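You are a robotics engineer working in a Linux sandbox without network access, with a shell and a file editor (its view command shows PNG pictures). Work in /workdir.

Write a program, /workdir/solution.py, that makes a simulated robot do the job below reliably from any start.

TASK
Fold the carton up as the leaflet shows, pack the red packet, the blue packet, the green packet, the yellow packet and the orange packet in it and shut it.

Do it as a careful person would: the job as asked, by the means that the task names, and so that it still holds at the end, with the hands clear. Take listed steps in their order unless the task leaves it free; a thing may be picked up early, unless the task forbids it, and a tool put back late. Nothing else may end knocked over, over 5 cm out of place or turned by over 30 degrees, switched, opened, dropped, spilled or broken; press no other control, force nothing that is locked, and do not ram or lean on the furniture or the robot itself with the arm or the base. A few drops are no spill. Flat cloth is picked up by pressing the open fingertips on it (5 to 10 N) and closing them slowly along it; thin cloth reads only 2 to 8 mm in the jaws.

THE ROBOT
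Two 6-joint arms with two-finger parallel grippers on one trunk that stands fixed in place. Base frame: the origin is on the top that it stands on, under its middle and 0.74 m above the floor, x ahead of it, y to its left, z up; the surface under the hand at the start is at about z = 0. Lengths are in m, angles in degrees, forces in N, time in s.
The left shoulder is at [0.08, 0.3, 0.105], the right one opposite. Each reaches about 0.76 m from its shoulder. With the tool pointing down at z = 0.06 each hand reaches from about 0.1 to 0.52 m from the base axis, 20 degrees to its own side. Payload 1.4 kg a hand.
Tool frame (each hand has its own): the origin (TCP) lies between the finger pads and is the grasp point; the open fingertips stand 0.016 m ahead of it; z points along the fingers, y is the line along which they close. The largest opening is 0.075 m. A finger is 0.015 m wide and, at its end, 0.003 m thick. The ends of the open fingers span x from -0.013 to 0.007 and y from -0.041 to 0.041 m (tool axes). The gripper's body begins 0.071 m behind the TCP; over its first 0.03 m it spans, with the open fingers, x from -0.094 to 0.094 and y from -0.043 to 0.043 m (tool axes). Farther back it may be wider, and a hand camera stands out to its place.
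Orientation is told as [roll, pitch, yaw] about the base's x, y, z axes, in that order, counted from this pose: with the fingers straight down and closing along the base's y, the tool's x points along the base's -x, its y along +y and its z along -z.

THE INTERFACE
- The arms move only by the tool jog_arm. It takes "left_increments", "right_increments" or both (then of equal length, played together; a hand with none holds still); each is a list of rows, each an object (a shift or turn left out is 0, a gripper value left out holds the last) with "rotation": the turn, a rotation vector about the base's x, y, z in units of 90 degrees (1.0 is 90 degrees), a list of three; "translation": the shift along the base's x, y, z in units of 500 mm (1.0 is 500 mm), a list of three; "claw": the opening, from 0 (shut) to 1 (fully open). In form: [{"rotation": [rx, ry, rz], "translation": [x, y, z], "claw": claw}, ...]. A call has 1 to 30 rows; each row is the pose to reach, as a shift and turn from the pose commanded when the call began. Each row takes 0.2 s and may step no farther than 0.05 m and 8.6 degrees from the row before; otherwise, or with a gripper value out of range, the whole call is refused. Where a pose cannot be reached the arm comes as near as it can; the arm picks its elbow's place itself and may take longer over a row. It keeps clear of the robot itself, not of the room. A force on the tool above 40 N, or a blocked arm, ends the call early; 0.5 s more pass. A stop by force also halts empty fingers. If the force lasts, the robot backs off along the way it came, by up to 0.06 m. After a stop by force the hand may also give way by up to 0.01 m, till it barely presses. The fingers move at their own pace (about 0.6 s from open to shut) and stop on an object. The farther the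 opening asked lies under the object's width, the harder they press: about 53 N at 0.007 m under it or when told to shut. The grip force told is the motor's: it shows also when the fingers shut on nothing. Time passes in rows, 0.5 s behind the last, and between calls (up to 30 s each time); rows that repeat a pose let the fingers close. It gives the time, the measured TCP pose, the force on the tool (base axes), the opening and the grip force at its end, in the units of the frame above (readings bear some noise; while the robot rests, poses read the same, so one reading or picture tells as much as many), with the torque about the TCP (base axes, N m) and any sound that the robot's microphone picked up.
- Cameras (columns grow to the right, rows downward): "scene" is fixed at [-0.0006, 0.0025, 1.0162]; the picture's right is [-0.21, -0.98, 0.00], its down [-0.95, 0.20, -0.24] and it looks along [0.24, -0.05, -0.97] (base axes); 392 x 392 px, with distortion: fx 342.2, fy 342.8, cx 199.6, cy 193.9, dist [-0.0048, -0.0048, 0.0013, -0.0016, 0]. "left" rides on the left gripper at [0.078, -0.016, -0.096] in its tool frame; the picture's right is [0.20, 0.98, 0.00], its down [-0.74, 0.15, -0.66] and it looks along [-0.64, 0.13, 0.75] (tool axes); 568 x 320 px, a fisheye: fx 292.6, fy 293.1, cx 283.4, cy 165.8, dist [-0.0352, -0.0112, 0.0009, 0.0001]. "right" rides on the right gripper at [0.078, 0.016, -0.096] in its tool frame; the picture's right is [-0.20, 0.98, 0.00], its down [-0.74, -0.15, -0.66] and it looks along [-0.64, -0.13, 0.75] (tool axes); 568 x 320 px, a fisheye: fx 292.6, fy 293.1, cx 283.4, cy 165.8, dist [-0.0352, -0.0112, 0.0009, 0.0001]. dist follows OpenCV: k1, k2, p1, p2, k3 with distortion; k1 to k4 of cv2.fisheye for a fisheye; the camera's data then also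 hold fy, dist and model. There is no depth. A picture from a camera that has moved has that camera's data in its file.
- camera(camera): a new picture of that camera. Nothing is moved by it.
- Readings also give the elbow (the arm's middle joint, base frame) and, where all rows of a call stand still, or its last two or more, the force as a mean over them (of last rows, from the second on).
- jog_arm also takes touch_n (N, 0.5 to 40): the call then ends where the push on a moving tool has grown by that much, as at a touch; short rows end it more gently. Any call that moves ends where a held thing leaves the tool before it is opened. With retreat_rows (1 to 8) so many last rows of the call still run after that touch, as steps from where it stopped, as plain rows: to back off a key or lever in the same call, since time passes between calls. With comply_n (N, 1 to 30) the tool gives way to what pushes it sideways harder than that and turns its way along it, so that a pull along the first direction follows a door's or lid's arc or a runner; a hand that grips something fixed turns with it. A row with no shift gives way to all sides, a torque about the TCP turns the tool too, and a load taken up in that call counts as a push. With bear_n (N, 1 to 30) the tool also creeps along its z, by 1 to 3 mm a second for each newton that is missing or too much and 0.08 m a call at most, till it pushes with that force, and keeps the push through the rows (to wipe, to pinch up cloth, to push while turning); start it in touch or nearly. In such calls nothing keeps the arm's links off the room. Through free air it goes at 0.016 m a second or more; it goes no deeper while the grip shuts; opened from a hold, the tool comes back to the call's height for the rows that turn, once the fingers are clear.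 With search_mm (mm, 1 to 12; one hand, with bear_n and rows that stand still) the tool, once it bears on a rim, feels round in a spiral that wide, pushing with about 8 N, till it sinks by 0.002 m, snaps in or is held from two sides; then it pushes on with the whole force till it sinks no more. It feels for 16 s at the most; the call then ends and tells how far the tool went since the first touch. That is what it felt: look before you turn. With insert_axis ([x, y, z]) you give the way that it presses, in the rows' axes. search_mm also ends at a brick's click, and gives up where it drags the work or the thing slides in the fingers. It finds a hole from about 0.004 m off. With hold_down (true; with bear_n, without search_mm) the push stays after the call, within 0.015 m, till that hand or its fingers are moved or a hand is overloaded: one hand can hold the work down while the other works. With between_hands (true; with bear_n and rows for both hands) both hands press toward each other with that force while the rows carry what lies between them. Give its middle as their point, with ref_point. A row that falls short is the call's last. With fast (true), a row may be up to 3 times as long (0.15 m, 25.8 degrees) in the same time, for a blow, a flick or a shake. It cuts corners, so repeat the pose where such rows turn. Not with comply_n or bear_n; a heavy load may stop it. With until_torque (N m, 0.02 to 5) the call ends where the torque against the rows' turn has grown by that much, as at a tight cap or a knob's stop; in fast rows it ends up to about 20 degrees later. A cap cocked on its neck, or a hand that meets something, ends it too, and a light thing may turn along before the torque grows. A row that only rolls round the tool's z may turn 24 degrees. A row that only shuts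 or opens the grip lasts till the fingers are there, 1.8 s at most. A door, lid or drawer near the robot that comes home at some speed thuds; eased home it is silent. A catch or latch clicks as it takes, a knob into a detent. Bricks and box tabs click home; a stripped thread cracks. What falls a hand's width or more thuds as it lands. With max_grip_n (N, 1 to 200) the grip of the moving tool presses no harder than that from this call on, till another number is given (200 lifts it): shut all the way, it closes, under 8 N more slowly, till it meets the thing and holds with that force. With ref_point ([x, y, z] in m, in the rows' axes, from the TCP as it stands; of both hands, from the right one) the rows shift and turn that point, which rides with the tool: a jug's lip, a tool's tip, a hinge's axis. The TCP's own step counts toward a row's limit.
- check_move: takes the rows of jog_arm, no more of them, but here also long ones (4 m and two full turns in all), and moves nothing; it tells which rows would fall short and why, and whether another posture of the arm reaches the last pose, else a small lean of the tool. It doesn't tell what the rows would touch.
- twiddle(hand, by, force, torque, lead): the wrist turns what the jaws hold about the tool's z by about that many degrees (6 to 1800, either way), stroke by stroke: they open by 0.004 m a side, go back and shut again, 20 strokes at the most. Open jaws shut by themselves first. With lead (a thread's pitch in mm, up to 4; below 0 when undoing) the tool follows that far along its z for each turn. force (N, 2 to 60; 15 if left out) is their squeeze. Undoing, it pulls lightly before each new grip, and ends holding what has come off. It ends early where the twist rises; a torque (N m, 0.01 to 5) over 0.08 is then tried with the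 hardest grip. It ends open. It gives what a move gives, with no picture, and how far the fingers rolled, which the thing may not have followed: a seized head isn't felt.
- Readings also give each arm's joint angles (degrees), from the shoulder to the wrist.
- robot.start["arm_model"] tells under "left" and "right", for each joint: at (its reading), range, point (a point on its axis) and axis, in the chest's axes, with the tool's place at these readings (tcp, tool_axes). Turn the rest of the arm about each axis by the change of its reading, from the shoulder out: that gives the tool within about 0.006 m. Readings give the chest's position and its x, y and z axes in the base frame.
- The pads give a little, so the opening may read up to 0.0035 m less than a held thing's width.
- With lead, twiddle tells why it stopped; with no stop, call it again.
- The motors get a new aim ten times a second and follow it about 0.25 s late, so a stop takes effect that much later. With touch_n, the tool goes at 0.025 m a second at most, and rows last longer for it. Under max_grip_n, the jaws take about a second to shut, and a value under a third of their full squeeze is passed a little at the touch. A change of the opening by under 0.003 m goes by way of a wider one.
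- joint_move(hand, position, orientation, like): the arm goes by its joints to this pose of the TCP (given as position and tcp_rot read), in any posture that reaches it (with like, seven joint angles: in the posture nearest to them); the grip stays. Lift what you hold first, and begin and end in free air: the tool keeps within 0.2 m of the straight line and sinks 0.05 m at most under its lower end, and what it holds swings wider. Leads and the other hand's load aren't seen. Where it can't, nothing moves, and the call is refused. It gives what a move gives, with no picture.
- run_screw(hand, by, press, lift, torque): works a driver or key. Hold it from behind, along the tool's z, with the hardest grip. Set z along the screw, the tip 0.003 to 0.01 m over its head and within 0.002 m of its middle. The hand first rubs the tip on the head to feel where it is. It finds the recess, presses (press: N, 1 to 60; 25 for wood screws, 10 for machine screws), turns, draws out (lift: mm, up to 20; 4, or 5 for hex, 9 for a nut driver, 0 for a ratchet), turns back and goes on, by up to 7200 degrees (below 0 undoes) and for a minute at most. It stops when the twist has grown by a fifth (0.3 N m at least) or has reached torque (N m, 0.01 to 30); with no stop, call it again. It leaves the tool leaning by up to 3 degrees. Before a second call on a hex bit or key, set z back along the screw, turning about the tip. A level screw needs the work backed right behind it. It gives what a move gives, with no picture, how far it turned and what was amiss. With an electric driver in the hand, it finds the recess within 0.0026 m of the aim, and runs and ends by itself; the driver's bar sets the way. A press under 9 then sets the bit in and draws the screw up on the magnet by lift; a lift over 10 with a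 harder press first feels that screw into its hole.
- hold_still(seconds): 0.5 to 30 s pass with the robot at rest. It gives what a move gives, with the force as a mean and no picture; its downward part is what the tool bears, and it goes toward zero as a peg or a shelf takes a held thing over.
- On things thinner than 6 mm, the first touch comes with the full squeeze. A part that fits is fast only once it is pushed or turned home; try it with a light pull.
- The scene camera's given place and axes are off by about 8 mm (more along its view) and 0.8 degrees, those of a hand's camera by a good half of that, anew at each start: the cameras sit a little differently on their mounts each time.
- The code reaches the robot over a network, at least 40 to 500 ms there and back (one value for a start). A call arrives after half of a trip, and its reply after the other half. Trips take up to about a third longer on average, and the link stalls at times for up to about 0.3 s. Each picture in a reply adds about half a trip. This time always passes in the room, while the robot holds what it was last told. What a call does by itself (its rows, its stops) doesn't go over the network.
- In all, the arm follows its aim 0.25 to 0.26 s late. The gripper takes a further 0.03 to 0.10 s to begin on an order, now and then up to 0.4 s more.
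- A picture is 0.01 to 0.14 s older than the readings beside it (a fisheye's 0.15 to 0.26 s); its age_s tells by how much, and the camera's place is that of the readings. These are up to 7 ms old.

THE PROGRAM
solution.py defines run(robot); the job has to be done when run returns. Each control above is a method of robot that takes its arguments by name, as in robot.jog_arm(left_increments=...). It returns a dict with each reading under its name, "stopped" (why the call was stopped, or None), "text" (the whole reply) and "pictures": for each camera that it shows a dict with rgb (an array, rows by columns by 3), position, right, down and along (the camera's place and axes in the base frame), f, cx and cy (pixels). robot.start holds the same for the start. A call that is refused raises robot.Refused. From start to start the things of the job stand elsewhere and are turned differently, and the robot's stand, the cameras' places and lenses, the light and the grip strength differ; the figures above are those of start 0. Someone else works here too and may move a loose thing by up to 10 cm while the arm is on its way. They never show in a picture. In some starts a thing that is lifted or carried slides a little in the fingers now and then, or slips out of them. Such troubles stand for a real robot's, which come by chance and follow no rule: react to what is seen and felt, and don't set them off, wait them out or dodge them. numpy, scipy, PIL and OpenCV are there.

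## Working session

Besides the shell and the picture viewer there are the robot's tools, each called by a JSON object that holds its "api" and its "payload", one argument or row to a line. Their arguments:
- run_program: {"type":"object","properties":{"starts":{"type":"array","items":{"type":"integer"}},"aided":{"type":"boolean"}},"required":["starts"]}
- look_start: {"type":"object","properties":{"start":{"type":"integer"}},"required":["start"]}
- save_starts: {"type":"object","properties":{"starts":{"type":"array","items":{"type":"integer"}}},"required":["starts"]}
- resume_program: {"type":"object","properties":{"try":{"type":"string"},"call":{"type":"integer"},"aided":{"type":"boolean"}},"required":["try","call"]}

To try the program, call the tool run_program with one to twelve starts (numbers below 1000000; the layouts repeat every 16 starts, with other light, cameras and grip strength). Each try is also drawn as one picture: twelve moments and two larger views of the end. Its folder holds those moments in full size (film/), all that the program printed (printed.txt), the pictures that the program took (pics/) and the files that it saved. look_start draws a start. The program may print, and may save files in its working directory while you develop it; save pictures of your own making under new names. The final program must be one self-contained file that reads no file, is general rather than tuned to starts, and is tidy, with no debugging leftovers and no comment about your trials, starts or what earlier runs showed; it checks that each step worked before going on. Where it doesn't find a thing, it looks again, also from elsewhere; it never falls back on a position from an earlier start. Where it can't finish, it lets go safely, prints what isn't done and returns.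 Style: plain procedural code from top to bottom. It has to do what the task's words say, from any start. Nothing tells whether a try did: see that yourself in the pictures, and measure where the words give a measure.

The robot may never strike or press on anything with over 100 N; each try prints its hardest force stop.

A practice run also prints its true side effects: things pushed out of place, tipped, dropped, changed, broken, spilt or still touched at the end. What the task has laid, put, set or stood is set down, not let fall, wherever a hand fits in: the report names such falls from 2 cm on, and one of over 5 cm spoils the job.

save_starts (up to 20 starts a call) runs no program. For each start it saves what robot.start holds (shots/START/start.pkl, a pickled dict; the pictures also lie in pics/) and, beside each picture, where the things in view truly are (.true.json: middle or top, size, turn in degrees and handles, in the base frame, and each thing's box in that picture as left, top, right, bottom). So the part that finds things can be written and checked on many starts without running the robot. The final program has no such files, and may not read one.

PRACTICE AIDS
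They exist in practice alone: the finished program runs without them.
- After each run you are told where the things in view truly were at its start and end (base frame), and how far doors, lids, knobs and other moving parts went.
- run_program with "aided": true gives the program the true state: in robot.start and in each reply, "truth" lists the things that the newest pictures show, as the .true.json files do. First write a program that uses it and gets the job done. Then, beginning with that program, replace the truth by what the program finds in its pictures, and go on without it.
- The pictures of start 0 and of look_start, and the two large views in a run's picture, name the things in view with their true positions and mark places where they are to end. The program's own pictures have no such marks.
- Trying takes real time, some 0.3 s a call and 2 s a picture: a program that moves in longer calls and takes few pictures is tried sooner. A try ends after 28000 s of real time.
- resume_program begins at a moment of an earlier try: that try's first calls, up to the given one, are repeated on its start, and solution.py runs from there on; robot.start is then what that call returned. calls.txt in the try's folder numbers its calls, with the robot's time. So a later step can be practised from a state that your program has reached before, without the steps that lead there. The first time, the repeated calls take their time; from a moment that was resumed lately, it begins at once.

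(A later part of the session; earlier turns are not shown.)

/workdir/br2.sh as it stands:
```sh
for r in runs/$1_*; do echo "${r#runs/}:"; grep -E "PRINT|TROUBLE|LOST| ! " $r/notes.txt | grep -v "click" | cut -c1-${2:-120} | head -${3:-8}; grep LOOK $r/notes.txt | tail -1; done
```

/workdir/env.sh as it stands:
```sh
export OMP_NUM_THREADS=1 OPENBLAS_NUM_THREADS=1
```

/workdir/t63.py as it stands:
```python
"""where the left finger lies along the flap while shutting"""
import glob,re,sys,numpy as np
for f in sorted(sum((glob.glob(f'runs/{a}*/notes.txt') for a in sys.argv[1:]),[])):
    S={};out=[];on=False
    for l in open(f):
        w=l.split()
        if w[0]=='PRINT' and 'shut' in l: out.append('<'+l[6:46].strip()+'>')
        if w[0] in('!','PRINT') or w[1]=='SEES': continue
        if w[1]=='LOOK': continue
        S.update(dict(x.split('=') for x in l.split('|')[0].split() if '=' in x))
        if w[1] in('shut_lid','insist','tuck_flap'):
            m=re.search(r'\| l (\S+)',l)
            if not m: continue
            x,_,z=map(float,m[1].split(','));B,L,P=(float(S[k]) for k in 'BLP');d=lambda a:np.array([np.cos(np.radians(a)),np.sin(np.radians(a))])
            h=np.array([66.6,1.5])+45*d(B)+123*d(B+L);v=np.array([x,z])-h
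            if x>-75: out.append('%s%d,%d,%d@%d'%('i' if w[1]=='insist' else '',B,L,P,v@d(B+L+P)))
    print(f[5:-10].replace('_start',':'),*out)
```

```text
truly, at the start (base frame, m): carton middle [0.185, 0.024, 0.002], turned -78.0 degrees; red packet middle [0.404, 0.298, 0.019], turned -106.0 degrees; carton inside top [0.186, 0.024, 0.003], turned -78.0 degrees; blue packet middle [0.368, 0.371, 0.018], turned -106.0 degrees; green packet middle [0.298, 0.329, 0.019], turned -106.0 degrees; yellow packet middle [0.288, -0.279, 0.018], turned -33.0 degrees; orange packet middle [0.277, -0.368, 0.018], turned -33.0 degrees; left order board middle [0.36, 0.342, 0.005], turned 164.0 degrees; right order board middle [0.282, -0.324, 0.005], turned -123.0 degrees; carton left lid wing middle [0.334, 0.167, 0.002], turned to 0.0 degrees (shut 90.0, open 0.0); carton left back ear middle [0.247, 0.159, 0.002], turned to 0.0 degrees (shut 90.0, open 0.0); carton lid flap middle [0.432, 0.076, 0.002], turned to 0.0 degrees (shut 90.0, open 0.0); carton lid middle [0.354, 0.06, 0.002], turned to -0.0 degrees (shut 90.0, open 0.0); carton right back ear middle [0.296, -0.074, 0.002], turned to 0.0 degrees (shut 90.0, open 0.0); carton right lid wing middle [0.379, -0.046, 0.002], turned to 0.0 degrees (shut 90.0, open 0.0); carton right side middle [0.209, -0.093, 0.002], turned to 0.0 degrees (shut 90.0, open 0.0)
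truly, at the end (base frame, m): right order board middle [0.282, -0.324, 0.005], turned -123.0 degrees; left order board middle [0.36, 0.342, 0.005], turned 164.0 degrees; carton wall top middle [0.268, 0.083, 0.047], turned to 81.6 degrees (shut 90.0, open 0.0); carton front wall middle [0.268, 0.086, 0.024], turned to 89.4 degrees (shut 90.0, open 0.0); carton inner wall middle [0.269, 0.079, 0.025], turned to 97.4 degrees (shut 90.0, open 0.0); carton back wall middle [0.28, -0.048, 0.024], turned to 87.4 degrees (shut 90.0, open 0.0); carton lid middle [0.275, 0.012, 0.043], turned to 95.7 degrees (shut 90.0, open 0.0); carton left side middle [0.37, 0.028, 0.024], turned to 90.2 degrees (shut 90.0, open 0.0); carton right side middle [0.178, 0.01, 0.024], turned to 89.8 degrees (shut 90.0, open 0.0); carton right lid wing middle [0.184, 0.006, 0.026], turned to 92.4 degrees (shut 90.0, open 0.0); orange t-shirt middle [0.411, 0.679, 0.035], its own corners (two of the hem, then the upper outer ends) [[0.383, 0.645, 0.006], [0.394, 0.703, 0.005], [0.379, 0.765, 0.005], [0.448, 0.631, 0.005]], the middle of its top edge [0.427, 0.735, 0.026], 20% lying open; carton leaflet middle [0.635, -0.063, 0.133], turned -95.0 degrees; blue washing tub middle [0.4, 0.68, 0.035], turned -90.0 degrees
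truly, parts that move: carton left lid wing turns from 90 (shut) to 0 (open) degrees: 0 at the start, 0 to 158 on the way, 93.6 at the end; carton left back ear turns from 90 (shut) to 0 (open) degrees: 0 at the start, -27.9 to 151.4 on the way, 89.4 at the end; carton lid flap turns from 90 (shut) to 0 (open) degrees: 0 at the start, -19.8 to 111.6 on the way, 83.9 at the end; carton lid turns from 90 (shut) to 0 (open) degrees: -0 at the start, -0.8 to 95.7 on the way, 95.7 at the end; carton right back ear turns from 90 (shut) to 0 (open) degrees: 0 at the start, -30.8 to 152.7 on the way, 89.6 at the end; carton right lid wing turns from 90 (shut) to 0 (open) degrees: 0 at the start, 0 to 157.5 on the way, 92.4 at the end; carton right side turns from 90 (shut) to 0 (open) degrees: 0 at the start, 0 to 147.4 on the way, 89.8 at the end; carton left side turns from 90 (shut) to 0 (open) degrees: 0 at the start, 0 to 146.7 on the way, 90.2 at the end

start 319: the program ran to its end; ended at 966 s after 365 calls; force stops 0; side effects: none; picture: runs/079_start319/film.png
truly, at the start (base frame, m): carton middle [0.167, -0.096, 0.002], turned -101.0 degrees; red packet middle [0.362, 0.296, 0.019], turned -27.0 degrees; carton inside top [0.169, -0.096, 0.003], turned -101.0 degrees; blue packet middle [0.284, 0.275, 0.018], turned -27.0 degrees; green packet middle [0.313, 0.198, 0.019], turned -27.0 degrees; yellow packet middle [0.337, -0.433, 0.018], turned -109.0 degrees; orange packet middle [0.248, -0.446, 0.018], turned -109.0 degrees; left order board middle [0.311, 0.261, 0.005], turned -117.0 degrees; right order board middle [0.293, -0.44, 0.005], turned 161.0 degrees; carton right back ear middle [0.231, -0.23, 0.002], turned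 to 0.0 degrees (shut 90.0, open 0.0); orange t-shirt middle [0.411, 0.579, 0.035], its own corners (two of the hem, then the upper outer ends) [[0.383, 0.545, 0.006], [0.394, 0.603, 0.005], [0.379, 0.665, 0.005], [0.448, 0.531, 0.005]], the middle of its top edge [0.427, 0.635, 0.026], 20% lying open; carton right lid wing middle [0.319, -0.237, 0.002], turned to 0.0 degrees (shut 90.0, open 0.0); blue washing tub middle [0.4, 0.58, 0.035], turned -90.0 degrees; carton right side middle [0.144, -0.213, 0.002], turned to 0.0 degrees (shut 90.0, open 0.0); carton left back ear middle [0.278, 0.003, 0.002], turned to 0.0 degrees (shut 90.0, open 0.0); carton left lid wing middle [0.361, -0.024, 0.002], turned to 0.0 degrees (shut 90.0, open 0.0)
truly, at the end (base frame, m): left order board middle [0.311, 0.261, 0.005], turned -117.0 degrees; right order board middle [0.293, -0.439, 0.005], turned 161.0 degrees; carton wall top middle [0.261, 0.083, 0.047], turned to 82.3 degrees (shut 90.0, open 0.0); carton front wall middle [0.261, 0.086, 0.024], turned to 89.4 degrees (shut 90.0, open 0.0); carton inner wall middle [0.262, 0.079, 0.025], turned to 96.7 degrees (shut 90.0, open 0.0); carton back wall middle [0.278, -0.047, 0.024], turned to 87.4 degrees (shut 90.0, open 0.0); carton lid middle [0.27, 0.013, 0.043], turned to 95.6 degrees (shut 90.0, open 0.0); carton left side middle [0.365, 0.032, 0.024], turned to 90.4 degrees (shut 90.0, open 0.0); carton right side middle [0.174, 0.007, 0.024], turned to 89.7 degrees (shut 90.0, open 0.0); carton right lid wing middle [0.18, 0.003, 0.026], turned to 92.5 degrees (shut 90.0, open 0.0); orange t-shirt middle [0.411, 0.579, 0.035], its own corners (two of the hem, then the upper outer ends) [[0.383, 0.545, 0.006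], [0.394, 0.603, 0.005], [0.379, 0.665, 0.005], [0.448, 0.531, 0.005]], the middle of its top edge [0.427, 0.635, 0.026], 20% lying open; blue washing tub middle [0.4, 0.58, 0.035], turned -90.0 degrees; dish cloth middle [0.116, 0.594, 0.0], its own corners [[-0.011, 0.724, 0.001], [-0.016, 0.475, 0.001], [0.237, 0.468, 0.001], [0.241, 0.717, 0.001]], 100% lying open; carton leaflet middle [0.61, -0.082, 0.133], turned -82.0 degrees
truly, parts that move: carton right back ear turns from 90 (shut) to 0 (open) degrees: 0 at the start, -35 to 152.8 on the way, 89.6 at the end; carton right lid wing turns from 90 (shut) to 0 (open) degrees: 0 at the start, 0 to 156.6 on the way, 92.5 at the end; carton right side turns from 90 (shut) to 0 (open) degrees: 0 at the start, 0 to 148.4 on the way, 89.7 at the end; carton left back ear turns from 90 (shut) to 0 (open) degrees: 0 at the start, -38.6 to 152.9 on the way, 89.5 at the end; carton left lid wing turns from 90 (shut) to 0 (open) degrees: 0 at the start, 0 to 159.2 on the way, 94.4 at the end; carton left side turns from 90 (shut) to 0 (open) degrees: 0 at the start, 0 to 149.3 on the way, 90.4 at the end; carton left front ear turns from 90 (shut) to 0 (open) degrees: -0 at the start, -38.6 to 151.4 on the way, 89.6 at the end; carton front wall turns from 90 (shut) to 0 (open) degrees: -0 at the start, -0 to 90.6 on the way, 89.4 at the end

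start 308: the program ran to its end; ended at 856 s after 365 calls; force stops 0; side effects: none; picture: runs/079_start308/film.png
truly, at the start (base frame, m): carton middle [0.143, -0.053, 0.002], turned -91.0 degrees; red packet middle [0.266, 0.289, 0.019], turned 107.0 degrees; carton inside top [0.145, -0.053, 0.003], turned -91.0 degrees; blue packet middle [0.336, 0.247, 0.018], turned 107.0 degrees; green packet middle [0.371, 0.321, 0.019], turned 107.0 degrees; yellow packet middle [0.381, -0.293, 0.018], turned -82.0 degrees; orange packet middle [0.308, -0.344, 0.018], turned -82.0 degrees; right order board middle [0.345, -0.319, 0.005], turned -172.0 degrees; left order board middle [0.327, 0.276, 0.005], turned 17.0 degrees; carton right lid wing middle [0.316, -0.166, 0.002], turned to 0.0 degrees (shut 90.0, open 0.0); carton right back ear middle [0.229, -0.174, 0.002], turned to 0.0 degrees (shut 90.0, open 0.0); carton lid flap middle [0.396, -0.059, 0.002], turned to 0.0 degrees (shut 90.0, open 0.0); carton lid middle [0.316, -0.057, 0.002], turned to -0.0 degrees (shut 90.0, open 0.0); carton left lid wing middle [0.322, 0.051, 0.002], turned to 0.0 degrees (shut 90.0, open 0.0); orange t-shirt middle [0.411, 0.579, 0.035], its own corners (two of the hem, then the upper outer ends) [[0.383, 0.545, 0.006], [0.394, 0.603, 0.005], [0.379, 0.665, 0.005], [0.448, 0.531, 0.005]], the middle of its top edge [0.427, 0.635, 0.026], 20% lying open; carton left back ear middle [0.234, 0.064, 0.002], turned to 0.0 degrees (shut 90.0, open 0.0)
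truly, at the end (base frame, m): left order board middle [0.327, 0.276, 0.005], turned 17.0 degrees; right order board middle [0.345, -0.319, 0.005], turned -172.0 degrees; carton wall top middle [0.262, 0.087, 0.047], turned to 76.1 degrees (shut 90.0, open 0.0); carton front wall middle [0.262, 0.09, 0.024], turned to 89.6 degrees (shut 90.0, open 0.0); carton inner wall middle [0.263, 0.083, 0.026], turned to 102.7 degrees (shut 90.0, open 0.0); carton back wall middle [0.276, -0.044, 0.024], turned to 87.4 degrees (shut 90.0, open 0.0); carton lid middle [0.269, 0.017, 0.043], turned to 95.6 degrees (shut 90.0, open 0.0); carton left side middle [0.365, 0.034, 0.024], turned to 90.4 degrees (shut 90.0, open 0.0); carton right side middle [0.173, 0.014, 0.024], turned to 89.8 degrees (shut 90.0, open 0.0); carton right lid wing middle [0.178, 0.009, 0.026], turned to 92.2 degrees (shut 90.0, open 0.0); orange t-shirt middle [0.411, 0.579, 0.035], its own corners (two of the hem, then the upper outer ends) [[0.383, 0.545, 0.006], [0.394, 0.603, 0.005], [0.379, 0.665, 0.005], [0.448, 0.531, 0.005]], the middle of its top edge [0.427, 0.635, 0.026], 20% lying open; blue washing tub middle [0.4, 0.58, 0.035], turned -90.0 degrees; dish cloth middle [0.116, 0.594, 0.0], its own corners [[-0.011, 0.724, 0.001], [-0.016, 0.475, 0.001], [0.237, 0.468, 0.001], [0.241, 0.717, 0.001]], 100% lying open
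truly, parts that move: carton right lid wing turns from 90 (shut) to 0 (open) degrees: 0 at the start, 0 to 156.7 on the way, 92.2 at the end; carton right back ear turns from 90 (shut) to 0 (open) degrees: 0 at the start, -27.9 to 153.7 on the way, 89.7 at the end; carton lid flap turns from 90 (shut) to 0 (open) degrees: 0 at the start, -19.4 to 112.5 on the way, 84 at the end; carton lid turns from 90 (shut) to 0 (open) degrees: -0 at the start, -1.2 to 95.6 on the way, 95.6 at the end; carton left lid wing turns from 90 (shut) to 0 (open) degrees: 0 at the start, 0 to 158.9 on the way, 94 at the end; carton left back ear turns from 90 (shut) to 0 (open) degrees: 0 at the start, -31.3 to 153.5 on the way, 89.4 at the end; carton left side turns from 90 (shut) to 0 (open) degrees: 0 at the start, 0 to 147.5 on the way, 90.4 at the end; carton left front ear turns from 90 (shut) to 0 (open) degrees: -0 at the start, -31.4 to 153 on the way, 89.6 at the end

start 310: the program ran to its end; ended at 878 s after 378 calls; force stops 0; side effects: none; picture: runs/079_start310/film.png
truly, at the start (base frame, m): carton middle [0.171, -0.059, 0.002], turned -94.0 degrees; red packet middle [0.337, 0.302, 0.019], turned -28.0 degrees; blue packet middle [0.259, 0.282, 0.018], turned -28.0 degrees; green packet middle [0.285, 0.205, 0.019], turned -28.0 degrees; yellow packet middle [0.287, -0.288, 0.018], turned 12.0 degrees; orange packet middle [0.343, -0.358, 0.018], turned 12.0 degrees; right order board middle [0.315, -0.323, 0.005], turned -78.0 degrees; left order board middle [0.285, 0.268, 0.005], turned -118.0 degrees; carton right lid wing middle [0.338, -0.181, 0.002], turned to 0.0 degrees (shut 90.0, open 0.0); carton right back ear middle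 [0.25, -0.185, 0.002], turned to 0.0 degrees (shut 90.0, open 0.0); carton lid flap middle [0.423, -0.079, 0.002], turned to 0.0 degrees (shut 90.0, open 0.0); carton lid middle [0.344, -0.073, 0.002], turned to -0.0 degrees (shut 90.0, open 0.0); carton left lid wing middle [0.355, 0.036, 0.002], turned to 0.0 degrees (shut 90.0, open 0.0); grey post middle [0.395, 0.38, -0.162], turned 90.0 degrees; carton right side middle [0.162, -0.178, 0.002], turned to 0.0 degrees (shut 90.0, open 0.0); carton back wall middle [0.26, -0.066, 0.002], turned to -0.0 degrees (shut 90.0, open 0.0)
truly, at the end (base frame, m): left order board middle [0.285, 0.268, 0.005], turned -118.0 degrees; right order board middle [0.315, -0.323, 0.005], turned -78.0 degrees; carton wall top middle [0.256, 0.086, 0.047], turned to 81.6 degrees (shut 90.0, open 0.0); carton front wall middle [0.256, 0.09, 0.024], turned to 89.4 degrees (shut 90.0, open 0.0); carton inner wall middle [0.256, 0.083, 0.025], turned to 97.4 degrees (shut 90.0, open 0.0); carton back wall middle [0.272, -0.044, 0.024], turned to 87.4 degrees (shut 90.0, open 0.0); carton lid middle [0.265, 0.016, 0.043], turned to 95.6 degrees (shut 90.0, open 0.0); carton left side middle [0.359, 0.035, 0.024], turned to 90.6 degrees (shut 90.0, open 0.0); carton right side middle [0.168, 0.012, 0.024], turned to 89.7 degrees (shut 90.0, open 0.0); carton right lid wing middle [0.174, 0.007, 0.026], turned to 92.9 degrees (shut 90.0, open 0.0); orange t-shirt middle [0.411, 0.579, 0.035], its own corners (two of the hem, then the upper outer ends) [[0.383, 0.545, 0.006], [0.394, 0.603, 0.005], [0.379, 0.665, 0.005], [0.448, 0.531, 0.005]], the middle of its top edge [0.427, 0.635, 0.026], 20% lying open; blue washing tub middle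 [0.4, 0.58, 0.035], turned -90.0 degrees; dish cloth middle [0.116, 0.594, 0.0], its own corners [[-0.011, 0.724, 0.001], [-0.016, 0.475, 0.001], [0.237, 0.468, 0.001], [0.241, 0.717, 0.001]], 100% lying open; grey post middle [0.395, 0.38, -0.162], turned 90.0 degrees; grey post middle [0.395, 0.44, -0.162], turned 90.0 degrees; white basket divider middle [0.337, 0.47, -0.181], turned -90.0 degrees
truly, parts that move: carton right lid wing turns from 90 (shut) to 0 (open) degrees: 0 at the start, 0 to 157.7 on the way, 92.9 at the end; carton right back ear turns from 90 (shut) to 0 (open) degrees: 0 at the start, -29.3 to 151.8 on the way, 89.6 at the end; carton lid flap turns from 90 (shut) to 0 (open) degrees: 0 at the start, -18.8 to 110.8 on the way, 83.9 at the end; carton lid turns from 90 (shut) to 0 (open) degrees: -0 at the start, -0.6 to 95.6 on the way, 95.6 at the end; carton left lid wing turns from 90 (shut) to 0 (open) degrees: 0 at the start, 0 to 157.8 on the way, 93.2 at the end; carton right side turns from 90 (shut) to 0 (open) degrees: 0 at the start, 0 to 147.1 on the way, 89.7 at the end; carton back wall turns from 90 (shut) to 0 (open) degrees: -0 at the start, -0.8 to 90.6 on the way, 87.4 at the end; carton left side turns from 90 (shut) to 0 (open) degrees: 0 at the start, 0 to 147.9 on the way, 90.6 at the end

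start 314: the program ran to its end; ended at 867 s after 368 calls; force stops 0; side effects: none; picture: runs/079_start314/film.png
truly, at the start (base frame, m): carton middle [0.19, 0.017, 0.002], turned -77.0 degrees; red packet middle [0.299, 0.302, 0.019], turned -140.0 degrees; blue packet middle [0.31, 0.382, 0.018], turned -140.0 degrees; green packet middle [0.229, 0.386, 0.019], turned -140.0 degrees; yellow packet middle [0.305, -0.281, 0.018], turned 91.0 degrees; orange packet middle [0.384, -0.239, 0.018], turned 91.0 degrees; right order board middle [0.345, -0.26, 0.005], turned 1.0 degrees; left order board middle [0.287, 0.363, 0.005], turned 130.0 degrees; carton left lid wing middle [0.338, 0.161, 0.002], turned to 0.0 degrees (shut 90.0, open 0.0); carton left back ear middle [0.251, 0.152, 0.002], turned to 0.0 degrees (shut 90.0, open 0.0); carton leaflet middle [0.594, 0.134, 0.133], turned -74.0 degrees; carton lid flap middle [0.437, 0.072, 0.002], turned to 0.0 degrees (shut 90.0, open 0.0); carton right back ear middle [0.303, -0.08, 0.002], turned to 0.0 degrees (shut 90.0, open 0.0); carton lid middle [0.359, 0.054, 0.002], turned to -0.0 degrees (shut 90.0, open 0.0); carton right lid wing middle [0.386, -0.051, 0.002], turned to 0.0 degrees (shut 90.0, open 0.0); carton right side middle [0.216, -0.099, 0.002], turned to 0.0 degrees (shut 90.0, open 0.0)
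truly, at the end (base frame, m): left order board middle [0.287, 0.363, 0.005], turned 130.0 degrees; right order board middle [0.345, -0.26, 0.005], turned 1.0 degrees; carton wall top middle [0.264, 0.087, 0.047], turned to 86.2 degrees (shut 90.0, open 0.0); carton front wall middle [0.264, 0.091, 0.024], turned to 89.4 degrees (shut 90.0, open 0.0); carton inner wall middle [0.264, 0.083, 0.025], turned to 92.9 degrees (shut 90.0, open 0.0); carton back wall middle [0.277, -0.043, 0.024], turned to 87.4 degrees (shut 90.0, open 0.0); carton lid middle [0.271, 0.017, 0.043], turned to 95.5 degrees (shut 90.0, open 0.0); carton left side middle [0.366, 0.033, 0.024], turned to 90.1 degrees (shut 90.0, open 0.0); carton right side middle [0.174, 0.015, 0.024], turned to 89.7 degrees (shut 90.0, open 0.0); carton right lid wing middle [0.18, 0.01, 0.026], turned to 92.9 degrees (shut 90.0, open 0.0); carton leaflet middle [0.594, 0.134, 0.133], turned -74.0 degrees; orange t-shirt middle [0.411, 0.679, 0.035], its own corners (two of the hem, then the upper outer ends) [[0.383, 0.645, 0.006], [0.394, 0.703, 0.005], [0.379, 0.765, 0.005], [0.448, 0.631, 0.005]], the middle of its top edge [0.427, 0.735, 0.026], 20% lying open; blue washing tub middle [0.4, 0.68, 0.035], turned -90.0 degrees
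truly, parts that move: carton left lid wing turns from 90 (shut) to 0 (open) degrees: 0 at the start, 0 to 158.4 on the way, 93.5 at the end; carton left back ear turns from 90 (shut) to 0 (open) degrees: 0 at the start, -30.8 to 152.6 on the way, 89.4 at the end; carton lid flap turns from 90 (shut) to 0 (open) degrees: 0 at the start, -18.9 to 115 on the way, 84.1 at the end; carton right back ear turns from 90 (shut) to 0 (open) degrees: 0 at the start, -42.1 to 152 on the way, 89.5 at the end; carton lid turns from 90 (shut) to 0 (open) degrees: -0 at the start, -0.7 to 95.5 on the way, 95.5 at the end; carton right lid wing turns from 90 (shut) to 0 (open) degrees: 0 at the start, 0 to 157.5 on the way, 92.9 at the end; carton right side turns from 90 (shut) to 0 (open) degrees: 0 at the start, 0 to 150.2 on the way, 89.7 at the end; carton left side turns from 90 (shut) to 0 (open) degrees: 0 at the start, 0 to 147.4 on the way, 90.1 at the end

start 315: the program ran to its end; ended at 915 s after 368 calls; force stops 0; side effects: none; picture: runs/079_start315/film.png
truly, at the start (base frame, m): carton middle [0.194, -0.05, 0.002], turned -86.0 degrees; red packet middle [0.275, 0.243, 0.019], turned 123.0 degrees; blue packet middle [0.354, 0.223, 0.018], turned 123.0 degrees; green packet middle [0.367, 0.304, 0.019], turned 123.0 degrees; yellow packet middle [0.346, -0.395, 0.018], turned -164.0 degrees; orange packet middle [0.286, -0.329, 0.018], turned -164.0 degrees; left order board middle [0.338, 0.248, 0.005], turned 33.0 degrees; right order board middle [0.316, -0.362, 0.005], turned 106.0 degrees; carton right lid wing middle [0.376, -0.147, 0.002], turned to 0.0 degrees (shut 90.0, open 0.0); carton right back ear middle [0.29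, -0.163, 0.002], turned to 0.0 degrees (shut 90.0, open 0.0); carton left lid wing middle [0.363, 0.07, 0.002], turned to 0.0 degrees (shut 90.0, open 0.0); carton right side middle [0.201, -0.168, 0.002], turned to 0.0 degrees (shut 90.0, open 0.0); carton left back ear middle [0.275, 0.075, 0.002], turned to 0.0 degrees (shut 90.0, open 0.0); carton leaflet middle [0.64, -0.144, 0.133], turned -87.0 degrees; carton lid middle [0.367, -0.039, 0.002], turned to -0.0 degrees (shut 90.0, open 0.0); carton lid flap middle [0.446, -0.034, 0.002], turned to 0.0 degrees (shut 90.0, open 0.0)
truly, at the end (base frame, m): left order board middle [0.337, 0.25, 0.005], turned 33.0 degrees; right order board middle [0.316, -0.362, 0.005], turned 106.0 degrees; carton wall top middle [0.267, 0.084, 0.047], turned to 82.1 degrees (shut 90.0, open 0.0); carton front wall middle [0.267, 0.087, 0.024], turned to 89.4 degrees (shut 90.0, open 0.0); carton inner wall middle [0.268, 0.08, 0.025], turned to 96.9 degrees (shut 90.0, open 0.0); carton back wall middle [0.286, -0.046, 0.024], turned to 87.4 degrees (shut 90.0, open 0.0); carton lid middle [0.277, 0.014, 0.044], turned to 95.3 degrees (shut 90.0, open 0.0); carton left side middle [0.371, 0.035, 0.024], turned to 90.7 degrees (shut 90.0, open 0.0); carton right side middle [0.18, 0.008, 0.024], turned to 89.7 degrees (shut 90.0, open 0.0); carton right lid wing middle [0.186, 0.003, 0.027], turned to 92.6 degrees (shut 90.0, open 0.0); orange t-shirt middle [0.413, 0.58, 0.033], its own corners (two of the hem, then the upper outer ends) [[0.383, 0.545, 0.006], [0.394, 0.603, 0.005], [0.38, 0.666, 0.005], [0.448, 0.531, 0.005]], the middle of its top edge [0.44, 0.629, 0.029], 21% lying open; blue washing tub middle [0.4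, 0.58, 0.035], turned -90.0 degrees; dish cloth middle [0.116, 0.594, 0.0], its own corners [[-0.011, 0.724, 0.001], [-0.016, 0.475, 0.001], [0.237, 0.468, 0.001], [0.241, 0.717, 0.001]], 100% lying open; carton leaflet middle [0.64, -0.144, 0.133], turned -87.0 degrees
truly, parts that move: carton right lid wing turns from 90 (shut) to 0 (open) degrees: 0 at the start, 0 to 156.6 on the way, 92.6 at the end; carton right back ear turns from 90 (shut) to 0 (open) degrees: 0 at the start, -34.4 to 152.4 on the way, 89.6 at the end; carton left lid wing turns from 90 (shut) to 0 (open) degrees: 0 at the start, 0 to 158.4 on the way, 93.8 at the end; carton right side turns from 90 (shut) to 0 (open) degrees: 0 at the start, 0 to 148.2 on the way, 89.7 at the end; carton left back ear turns from 90 (shut) to 0 (open) degrees: 0 at the start, -29.5 to 152.4 on the way, 89.5 at the end; carton lid turns from 90 (shut) to 0 (open) degrees: -0 at the start, -0.6 to 95.3 on the way, 95.3 at the end; carton lid flap turns from 90 (shut) to 0 (open) degrees: 0 at the start, -17.1 to 115.4 on the way, 84.3 at the end; carton left side turns from 90 (shut) to 0 (open) degrees: 0 at the start, 0 to 147.1 on the way, 90.7 at the end

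start 316: the program ran to its end; ended at 976 s after 358 calls; force stops 0; side effects: none; picture: runs/079_start316/film.png
truly, at the start (base frame, m): carton middle [0.163, 0.011, 0.002], turned -101.0 degrees; red packet middle [0.307, 0.41, 0.019], turned -23.0 degrees; blue packet middle [0.231, 0.383, 0.018], turned -23.0 degrees; green packet middle [0.264, 0.309, 0.019], turned -23.0 degrees; yellow packet middle [0.248, -0.343, 0.018], turned 118.0 degrees; orange packet middle [0.299, -0.27, 0.018], turned 118.0 degrees; right order board middle [0.273, -0.306, 0.005], turned 28.0 degrees; left order board middle [0.258, 0.371, 0.005], turned -113.0 degrees; carton right lid wing middle [0.317, -0.128, 0.002], turned to 0.0 degrees (shut 90.0, open 0.0); carton left lid wing middle [0.356, 0.085, 0.002], turned to 0.0 degrees (shut 90.0, open 0.0); carton left back ear middle [0.272, 0.111, 0.002], turned to 0.0 degrees (shut 90.0, open 0.0); carton right back ear middle [0.229, -0.122, 0.002], turned to 0.0 degrees (shut 90.0, open 0.0); carton lid flap middle [0.412, -0.035, 0.002], turned to 0.0 degrees (shut 90.0, open 0.0); carton left side middle [0.185, 0.128, 0.002], turned to 0.0 degrees (shut 90.0, open 0.0); carton leaflet middle [0.562, -0.045, 0.133], turned -100.0 degrees; carton lid middle [0.334, -0.021, 0.002], turned to -0.0 degrees (shut 90.0, open 0.0)
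truly, at the end (base frame, m): right order board middle [0.273, -0.306, 0.005], turned 28.0 degrees; left order board middle [0.258, 0.372, 0.005], turned -113.0 degrees; carton wall top middle [0.265, 0.08, 0.047], turned to 81.1 degrees (shut 90.0, open 0.0); carton front wall middle [0.264, 0.083, 0.024], turned to 89.4 degrees (shut 90.0, open 0.0); carton inner wall middle [0.265, 0.076, 0.025], turned to 97.9 degrees (shut 90.0, open 0.0); carton back wall middle [0.279, -0.05, 0.024], turned to 87.4 degrees (shut 90.0, open 0.0); carton lid middle [0.272, 0.01, 0.043], turned to 95.6 degrees (shut 90.0, open 0.0); carton left side middle [0.367, 0.027, 0.024], turned to 90.2 degrees (shut 90.0, open 0.0); carton right side middle [0.175, 0.007, 0.024], turned to 89.7 degrees (shut 90.0, open 0.0); carton right lid wing middle [0.181, 0.002, 0.026], turned to 92.6 degrees (shut 90.0, open 0.0); carton leaflet middle [0.562, -0.045, 0.133], turned -100.0 degrees; orange t-shirt middle [0.411, 0.679, 0.035], its own corners (two of the hem, then the upper outer ends) [[0.383, 0.645, 0.006], [0.394, 0.703, 0.005], [0.379, 0.765, 0.005], [0.448, 0.631, 0.005]], the middle of its top edge [0.427, 0.735, 0.026], 20% lying open; blue washing tub middle [0.4, 0.68, 0.035], turned -90.0 degrees
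truly, parts that move: carton right lid wing turns from 90 (shut) to 0 (open) degrees: 0 at the start, 0 to 157.1 on the way, 92.6 at the end; carton left lid wing turns from 90 (shut) to 0 (open) degrees: 0 at the start, 0 to 157.7 on the way, 93.3 at the end; carton left back ear turns from 90 (shut) to 0 (open) degrees: 0 at the start, -41.9 to 152.7 on the way, 89.4 at the end; carton right back ear turns from 90 (shut) to 0 (open) degrees: 0 at the start, -29.5 to 152.1 on the way, 89.7 at the end; carton lid flap turns from 90 (shut) to 0 (open) degrees: 0 at the start, -18.4 to 115.1 on the way, 84 at the end; carton left side turns from 90 (shut) to 0 (open) degrees: 0 at the start, 0 to 150.1 on the way, 90.2 at the end; carton lid turns from 90 (shut) to 0 (open) degrees: -0 at the start, -0.8 to 95.6 on the way, 95.6 at the end; carton back wall turns from 90 (shut) to 0 (open) degrees: -0 at the start, -1 to 90.6 on the way, 87.4 at the end

start 318: the program ran to its end; ended at 867 s after 375 calls; force stops 0; side effects: none; picture: runs/079_start318/film.png
truly, at the start (base frame, m): carton middle [0.174, 0.03, 0.002], turned -79.0 degrees; red packet middle [0.285, 0.284, 0.019], turned -143.0 degrees; carton inside top [0.175, 0.031, 0.003], turned -79.0 degrees; blue packet middle [0.299, 0.364, 0.018], turned -143.0 degrees; green packet middle [0.218, 0.371, 0.019], turned -143.0 degrees; yellow packet middle [0.359, -0.34, 0.018], turned 177.0 degrees; orange packet middle [0.323, -0.258, 0.018], turned 177.0 degrees; right order board middle [0.341, -0.299, 0.005], turned 87.0 degrees; left order board middle [0.276, 0.346, 0.005], turned 127.0 degrees; carton left lid wing middle [0.325, 0.172, 0.002], turned to 0.0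 degrees (shut 90.0, open 0.0); carton left back ear middle [0.237, 0.165, 0.002], turned to 0.0 degrees (shut 90.0, open 0.0); carton lid flap middle [0.421, 0.081, 0.002], turned to 0.0 degrees (shut 90.0, open 0.0); carton leaflet middle [0.6, 0.142, 0.133], turned -80.0 degrees; carton lid middle [0.343, 0.065, 0.002], turned to -0.0 degrees (shut 90.0, open 0.0); carton right back ear middle [0.284, -0.069, 0.002], turned to 0.0 degrees (shut 90.0, open 0.0); carton right lid wing middle [0.368, -0.041, 0.002], turned to 0.0 degrees (shut 90.0, open 0.0)
truly, at the end (base frame, m): carton inside top [0.259, 0.021, 0.003], turned -173.0 degrees; left order board middle [0.276, 0.346, 0.005], turned 127.0 degrees; right order board middle [0.341, -0.299, 0.005], turned 87.0 degrees; carton wall top middle [0.251, 0.085, 0.047], turned to 82.6 degrees (shut 90.0, open 0.0); carton front wall middle [0.25, 0.089, 0.024], turned to 89.4 degrees (shut 90.0, open 0.0); carton inner wall middle [0.251, 0.082, 0.025], turned to 96.5 degrees (shut 90.0, open 0.0); carton back wall middle [0.267, -0.045, 0.024], turned to 87.4 degrees (shut 90.0, open 0.0); carton lid middle [0.259, 0.015, 0.043], turned to 95.6 degrees (shut 90.0, open 0.0); carton left side middle [0.354, 0.034, 0.024], turned to 90.4 degrees (shut 90.0, open 0.0); carton right side middle [0.163, 0.011, 0.024], turned to 89.7 degrees (shut 90.0, open 0.0); carton right lid wing middle [0.169, 0.006, 0.026], turned to 93.2 degrees (shut 90.0, open 0.0); carton leaflet middle [0.6, 0.142, 0.133], turned -80.0 degrees; orange t-shirt middle [0.411, 0.679, 0.035], its own corners (two of the hem, then the upper outer ends) [[0.383, 0.645, 0.006], [0.394, 0.703, 0.005], [0.379, 0.765, 0.005], [0.448, 0.631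, 0.005]], the middle of its top edge [0.427, 0.735, 0.026], 20% lying open; blue washing tub middle [0.4, 0.68, 0.035], turned -90.0 degrees
truly, parts that move: carton left lid wing turns from 90 (shut) to 0 (open) degrees: 0 at the start, 0 to 159.1 on the way, 94.2 at the end; carton left back ear turns from 90 (shut) to 0 (open) degrees: 0 at the start, -30.5 to 154 on the way, 89.5 at the end; carton lid flap turns from 90 (shut) to 0 (open) degrees: 0 at the start, -19.6 to 114.6 on the way, 84 at the end; carton lid turns from 90 (shut) to 0 (open) degrees: -0 at the start, -1.2 to 95.6 on the way, 95.6 at the end; carton right back ear turns from 90 (shut) to 0 (open) degrees: 0 at the start, -47.1 to 152.6 on the way, 89.6 at the end; carton right lid wing turns from 90 (shut) to 0 (open) degrees: 0 at the start, 0 to 157.9 on the way, 93.2 at the end; carton back wall turns from 90 (shut) to 0 (open) degrees: -0 at the start, -1 to 90.6 on the way, 87.4 at the end; carton left side turns from 90 (shut) to 0 (open) degrees: 0 at the start, 0 to 147.4 on the way, 90.4 at the end

start 306: the program ran to its end; ended at 879 s after 370 calls; force stops 0; side effects: none; picture: runs/079_start306/film.png
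truly, at the start (base frame, m): carton middle [0.186, -0.055, 0.002], turned -77.0 degrees; red packet middle [0.377, 0.264, 0.019], turned -55.0 degrees; carton inside top [0.188, -0.055, 0.003], turned -77.0 degrees; blue packet middle [0.298, 0.282, 0.018], turned -55.0 degrees; green packet middle [0.287, 0.201, 0.019], turned -55.0 degrees; yellow packet middle [0.268, -0.389, 0.018], turned 110.0 degrees; orange packet middle [0.33, -0.324, 0.018], turned 110.0 degrees; left order board middle [0.315, 0.257, 0.005], turned -145.0 degrees; right order board middle [0.299, -0.357, 0.005], turned 20.0 degrees; carton right lid wing middle [0.382, -0.122, 0.002], turned to 0.0 degrees (shut 90.0, open 0.0); carton right back ear middle [0.299, -0.152, 0.002], turned to 0.0 degrees (shut 90.0, open 0.0); carton left lid wing middle [0.334, 0.09, 0.002], turned to 0.0 degrees (shut 90.0, open 0.0); carton right side middle [0.212, -0.171, 0.002], turned to 0.0 degrees (shut 90.0, open 0.0); carton leaflet middle [0.577, -0.096, 0.133], turned -92.0 degrees; carton left back ear middle [0.246, 0.08, 0.002], turned to 0.0 degrees (shut 90.0, open 0.0); orange t-shirt middle [0.411, 0.579, 0.035], its own corners (two of the hem, then the upper outer ends) [[0.383, 0.545, 0.006], [0.394, 0.603, 0.005], [0.379, 0.665, 0.005], [0.448, 0.531, 0.005]], the middle of its top edge [0.427, 0.635, 0.026], 20% lying open
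truly, at the end (base frame, m): left order board middle [0.315, 0.257, 0.005], turned -145.0 degrees; right order board middle [0.299, -0.357, 0.005], turned 20.0 degrees; carton wall top middle [0.257, 0.073, 0.047], turned to 81.9 degrees (shut 90.0, open 0.0); carton front wall middle [0.256, 0.076, 0.024], turned to 89.4 degrees (shut 90.0, open 0.0); carton inner wall middle [0.257, 0.069, 0.025], turned to 97.1 degrees (shut 90.0, open 0.0); carton back wall middle [0.273, -0.057, 0.024], turned to 87.4 degrees (shut 90.0, open 0.0); carton lid middle [0.265, 0.003, 0.043], turned to 95.6 degrees (shut 90.0, open 0.0); carton left side middle [0.36, 0.022, 0.024], turned to 90.0 degrees (shut 90.0, open 0.0); carton right lid wing middle [0.174, -0.006, 0.026], turned to 92.6 degrees (shut 90.0, open 0.0); carton right side middle [0.168, -0.002, 0.024], turned to 89.7 degrees (shut 90.0, open 0.0); orange t-shirt middle [0.411, 0.579, 0.035], its own corners (two of the hem, then the upper outer ends) [[0.383, 0.545, 0.006], [0.394, 0.603, 0.005], [0.379, 0.665, 0.005], [0.448, 0.531, 0.005]], the middle of its top edge [0.427, 0.635, 0.026], 20% lying open; blue washing tub middle [0.4, 0.58, 0.035], turned -90.0 degrees; dish cloth middle [0.116, 0.594, 0.0], its own corners [[-0.011, 0.724, 0.001], [-0.016, 0.475, 0.001], [0.237, 0.468, 0.001], [0.241, 0.717, 0.001]], 100% lying open; carton leaflet middle [0.577, -0.096, 0.133], turned -92.0 degrees
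truly, parts that move: carton right lid wing turns from 90 (shut) to 0 (open) degrees: 0 at the start, 0 to 157.6 on the way, 92.6 at the end; carton right back ear turns from 90 (shut) to 0 (open) degrees: 0 at the start, -31 to 152.2 on the way, 89.6 at the end; carton left lid wing turns from 90 (shut) to 0 (open) degrees: 0 at the start, 0 to 158.2 on the way, 93.6 at the end; carton right side turns from 90 (shut) to 0 (open) degrees: 0 at the start, 0 to 147.5 on the way, 89.7 at the end; carton left back ear turns from 90 (shut) to 0 (open) degrees: 0 at the start, -32.2 to 153.3 on the way, 90.4 at the end; carton left side turns from 90 (shut) to 0 (open) degrees: 0 at the start, 0 to 147.7 on the way, 90 at the end; carton left front ear turns from 90 (shut) to 0 (open) degrees: -0 at the start, -32.2 to 153.9 on the way, 89.6 at the end; carton back wall turns from 90 (shut) to 0 (open) degrees: -0 at the start, -0.9 to 90.6 on the way, 87.4 at the end
```

```bash
cd /workdir; sh br2.sh 079 150 7
```

```text
079_start211:
   ! 126 jog_arm stopped in row 13 (left hand): the held thing left the tool
   ! 138 jog_arm stopped in row 10 (left hand): the held thing left the tool
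PRINT The carton is folded, packed and shut.
361 LOOK l 0.55 268,18,-84 err -4,1,0 B=86 L=94(-2) P=84(+0) 5s
079_start304:
PRINT The carton is folded, packed and shut.
358 LOOK l 0.53 269,20,-83 err -2,-3,0 B=85 L=94(-2) P=85(+1) 4s
079_start305:
PRINT The carton is folded, packed and shut.
366 LOOK l 0.57 269,21,-84 err -1,-2,0 B=85 L=91(-5) P=85(+1) RW=98(+5) 4s
079_start306:
   ! 124 jog_arm stopped in row 13 (right hand): the held thing left the tool
PRINT The carton is folded, packed and shut.
368 LOOK l 0.54 269,13,-83 err 5,3,0 B=84 L=92(-4) P=84(+0) RB=85(-5) 5s
079_start307:
PRINT The carton is folded, packed and shut.
354 LOOK l 0.64 266,21,-84 err -8,2,1 B=85 L=91(-5) P=85(+1) 4s
079_start308:
   ! 143 jog_arm stopped in row 18 (left hand): the held thing left the tool
   ! 147 jog_arm stopped in row 7 (left hand): the held thing left the tool
PRINT The carton is folded, packed and shut.
363 LOOK l 0.51 267,24,-84 err -2,0,0 B=84 L=91(-4) P=85(+1) RW=97(+5) 5s
079_start310:
   ! 139 jog_arm stopped in row 11 (left hand): the held thing left the tool
   ! 151 jog_arm stopped in row 9 (left hand): the held thing left the tool
PRINT packing the blue packet: it is not under the fingers
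PRINT The carton is folded, packed and shut.
376 LOOK l 0.56 269,18,-83 err 5,-5,0 B=84 L=92(-3) P=85(+1) RB=84(-5) RW=98(+5) 4s
079_start314:
   ! 107 jog_arm stopped in row 21 (right hand): the held thing left the tool
   ! 140 jog_arm stopped in row 23 (left hand): the held thing left the tool
   ! 143 jog_arm stopped in row 3 (left hand): the held thing left the tool
   ! 150 jog_arm stopped in row 4 (left hand): the held thing left the tool
PRINT The carton is folded, packed and shut.
366 LOOK l 0.57 269,23,-85 err -1,-1,-1 T=80(-6) I=100(+7) B=87 L=95(+0) P=85(+1) RB=85(-4) 4s
079_start315:
   ! 91 jog_arm stopped in row 16 (left hand): the held thing left the tool
PRINT The carton is folded, packed and shut.
366 LOOK l 0.56 273,21,-82 err -3,0,0 B=85 L=94(-1) P=85(+0) 4s
079_start316:
   ! 124 jog_arm stopped in row 13 (left hand): the held thing left the tool
   ! 136 jog_arm stopped in row 4 (left hand): the held thing left the tool
   ! 139 jog_arm stopped in row 3 (left hand): the held thing left the tool
PRINT The carton is folded, packed and shut.
356 LOOK l 0.63 268,15,-84 err -3,-2,0 B=85 L=90(-5) P=85(+1) RB=84(-5) RW=97(+4) 4s
079_start318:
   ! 100 jog_arm left hand out of reach, row 21 (row 21: the arm would meet the robot's body
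   ! 103 jog_arm left hand out of reach, row 2 (row 2: the arm would meet the robot's body
   ! 153 jog_arm stopped in row 6 (left hand): the held thing left the tool
PRINT The carton is folded, packed and shut.
373 LOOK l 0.58 269,21,-83 err 11,-1,0 B=85 L=90(-5) P=85(+1) 4s
079_start319:
   ! 143 jog_arm stopped in row 7 (left hand): the held thing left the tool
PRINT The carton is folded, packed and shut.
363 LOOK l 0.56 269,18,-83 err 0,-2,-1 B=83 L=93(-3) P=85(+1) 4s
```

```bash
cd /workdir; . ./env.sh; cp -r src old/src_079; python3 t63.py 079 | sed 's/<The.*//'; for r in runs/079*; do echo -n "${r#runs/079_start}: "; grep "LOOK" $r/notes.txt | grep -oE " LW=[^ ]*" | head -2 | tr '\n' ' '; echo -n "folds $(grep -c 'fold_wing.*w0\|fold_wing.*w[123]/' $r/notes.txt) T:"; grep -v LOOK $r/notes.txt | grep -oE "^[0-9]+ .* T=[0-9]+|click" | sed -E 's/ .* T=/:/' | tail -12 | tr '\n' ' '; echo; done; sed -n 62,150p src/front.py
```

```text
079:211 90,60,62@30 90,60,92@28 86,67,114@25 86,71,110@25 86,77,110@25 88,80,108@23 
079:304 90,61,64@25 90,61,90@24 88,65,114@24 88,69,111@23 88,74,110@24 89,79,108@22 
079:305 90,58,64@26 90,59,90@22 88,63,117@23 88,67,117@22 90,68,116@27 90,70,117@28 90,74,117@27 90,77,114@27 
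079:306 91,64,61@25 89,66,89@24 84,72,111@25 85,75,112@25 86,79,108@25 88,81,108@22 
079:307 90,61,65@27 89,63,94@24 84,71,112@22 85,74,112@24 86,79,110@23 87,81,110@24 
079:308 90,61,64@29 90,62,92@26 86,68,112@25 85,73,111@26 86,77,112@24 88,80,112@22 
079:310 90,61,64@23 90,62,92@22 86,68,111@26 86,73,110@25 87,77,108@24 89,78,108@25 
079:314 90,59,63@27 90,60,94@25 87,66,115@24 87,70,115@24 88,75,110@23 89,78,110@24 
079:315 90,62,62@28 90,62,91@27 88,66,114@25 88,69,115@26 89,73,115@24 90,76,113@26 
079:316 90,59,64@27 90,61,92@22 85,68,115@23 85,72,114@23 86,76,112@22 86,81,110@22 
079:318 90,63,62@26 90,64,90@23 86,69,115@26 86,74,112@24 86,77,113@26 89,78,113@24 
079:319 90,62,63@24 90,62,92@23 86,69,112@23 85,74,113@24 86,78,110@25 88,79,110@25 
211:  LW=90(-4) folds 2 T:143:70 click click 144:80 145:81 150:80 152:81 156:80 160:81 169:80 173:81 345:82 
304:  LW=90(-4) folds 2 T:136:69 138:37 143:84 144:83 145:95 146:79 147:70 148:77 click click 149:79 150:82 
305:  LW=89(-5)  LW=90(-4) folds 2 T:click click 145:81 151:80 153:81 157:80 161:81 169:80 174:81 187:82 195:81 347:82 
306:  LW=92(-2)  LW=90(-4) folds 2 T:155:80 156:82 157:81 161:82 162:81 164:82 168:81 172:82 181:81 185:82 194:81 198:82 
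307:  LW=91(-3) folds 2 T:136:97 139:77 140:70 click click 141:80 142:81 147:80 149:81 153:80 157:81 338:82 
308:  LW=90(-4) folds 2 T:click click 152:80 153:78 157:79 158:78 164:77 168:78 169:77 190:76 202:75 346:76 
310:  LW=89(-4) folds 2 T:155:78 156:70 157:76 click click 159:82 160:81 164:82 165:81 167:82 171:81 360:82 
314:  LW=89(-5)  LW=89(-5) folds 2 T:135:40 146:98 148:97 149:78 click click 153:81 154:88 155:87 160:86 162:87 166:86 
315:  LW=92(-2) folds 2 T:146:96 147:97 148:77 149:70 click click 150:81 158:82 162:81 166:82 175:81 179:82 
316:  LW=93(-1) folds 2 T:143:77 144:71 click click 145:80 146:81 150:82 151:81 161:82 162:81 195:80 328:81 
318:  LW=90(-5) folds 2 T:152:75 156:77 click click 157:82 163:81 165:82 169:81 173:82 179:81 186:82 368:83 
319:  LW=90(-5) folds 2 T:click click 149:81 154:82 155:81 158:82 161:81 165:82 174:81 178:82 187:81 191:82 
    """y and z of a point on the inner wall, which stands at the angle over to the front wall; off counts outward."""
    return profile((45, wall), (6.8, wall + min(over, 90)), (along, wall + over), (off, wall + over - 90))


def crease_top():
    """Take the inner wall between the fingers and bend it round one fingertip at the front wall's upper crease."""
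    turn_crosswise()
    site, start = facing(carton()), bend('front')

    def at(wall, lean, gap, out=0, lift=0):
        c, s = cos_sin(lean)
        y, z = on_inner(wall, 0, -12, -2 - lift) + out * np.array((s, c))
        return pose(spot(site, 'left', 48, y, z, lean, -15, finger=-gap / 2), gap / 75)

    entry = lambda along: pose(spot(site, 'left', 48, *on_inner(start, 0, along, -4), 52, -15), 0.45)
    move(right=hold_down(site, 'right', -15, 48, 42, 20),
         left=[above(entry(62)['aim'], 0.08, 0.45), entry(62), entry(10), at(28, 48, 26, lift=4)])
    move(left=[at(30, 30, 24), at(22, 5, 24), at(14, -15, 24), at(8, -28, 22)])
    rest(3)
    move(left=[at(16, -5, 24), at(22, 10, 30), at(22, 10, 30, 62)], right=[pose(), pose(), *raised('right')])
    for name, angle in (('front', 26), ('top', 35), ('inner', 2)):
        expect(name, angle)


def roll_front():
    """Push the front wall up and the inner wall over the ears, till a finger stands on each side of the two."""
    site, wall, over = facing(carton()), bend('front'), bend('top') + bend('inner')

    def behind(wall, over, along=31, off=3):
        y, z = on_inner(wall, over, along, off)
        total = wall + over
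        gap = np.interp(total, (125, 170), (0, 1)) * max(0, np.interp(total, (208, 240), (96, 78)) - y)
        T = spot(site, 'left', 48, y, z, np.interp(total, (80, 130, 210), (40, 30, 3)), finger=-gap / 2)
        return pose(T, gap / 75, (0, 0, -np.interp(total, (110, 150, 190, 250), (0, 2, 7, 4))), rows=2)

    def astride(wall, off=2, along=32, lean=50, gap=55, down=0):
        T = spot(site, 'left', 48, *profile((along, wall), (off, 0)), lean, finger=gap / 2)
        return pose(T, gap / 75, (0, 0, -down), rows=2)

    if wall < 42 or wall + over < 100:
        stages = [(22, 55), (35, 62), (50, 64), (64, 66), (76, 70), (84, 80),
                  (86, 95), (87, 108), (87, 120), (87, 135), (88, 150)]
        way = [behind(wall, over, 60, 20), behind(wall, over, off=10),
               *(behind(*stage) for stage in stages if sum(stage) > wall + over)]
    else:
        way = [astride(wall, 55, 40), astride(wall, 6), astride(75), astride(90), astride(90, 2, 33, 30, 45, 2),
               astride(90, 3, 30, 15, 42, 6), astride(90, 6, 22, 3, 37, 5)]
    move(right=hold_down(site, 'right', -15, 48, 42, 24), left=[above(way[0]['aim'], 0.1, way[0]['claw']), *way[:2]])
    move(left=way[2:])
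    rest(1)


def latch_front():
    """Squeeze the inner wall against the front wall and rock the grip inward, which drives the tabs into the base."""
    box, clicks = carton(), world['clicks']

    def at(y, z, lean, gap, down=2, twist=0, rows=3):
        T = spot(facing(box), 'left', 48, y, z, lean)
        return pose(T, gap / 75, (0, 0, -down), rows=rows, torque=twist * box[:3, 1])

    move(left=at(58, 20, 0, 28), right=raised('right') + [parked('right')])
    move(left=[at(60, 18, -10, 22, 2, 0.2), at(62, 19, -10, 15, 2, 0.4)])
    for gap in (6, 5, 4, 5):
        move(left=[at(63, 22, -3, 12), at(64, 24, 3, 11), at(64, 24, 3, gap, 2, -0.2)])
        move(left=[at(64, 23, 0, gap, 10, 0.3, 2), at(65, 22, -12, gap + 2.5, 16, 0.8, 5)])
        if world['clicks'] > clicks:
            world['latched'] = True
            for name, angle in LOCKED.items():
                expect(name, angle, 0.5)
            break
    move(left=[at(63, 20, -4, 18, 0), at(66, 20, 0, 75, 0, rows=5), at(66, 80, 0, 75, 0)])
    expect_at(box, 10)


def close_front():
    def step():
        if bend('top') + bend('inner') < 18:
            crease_top()
            inspect('left', ['front', 'top'])
        turn_crosswise()
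        roll_front()
        latch_front()

    def check():
        inspect('left', shapes=None if world['latched'] else UNLOCKED)
        return world['latched']

    attempt('locking the front wall', step, check, 6)
```

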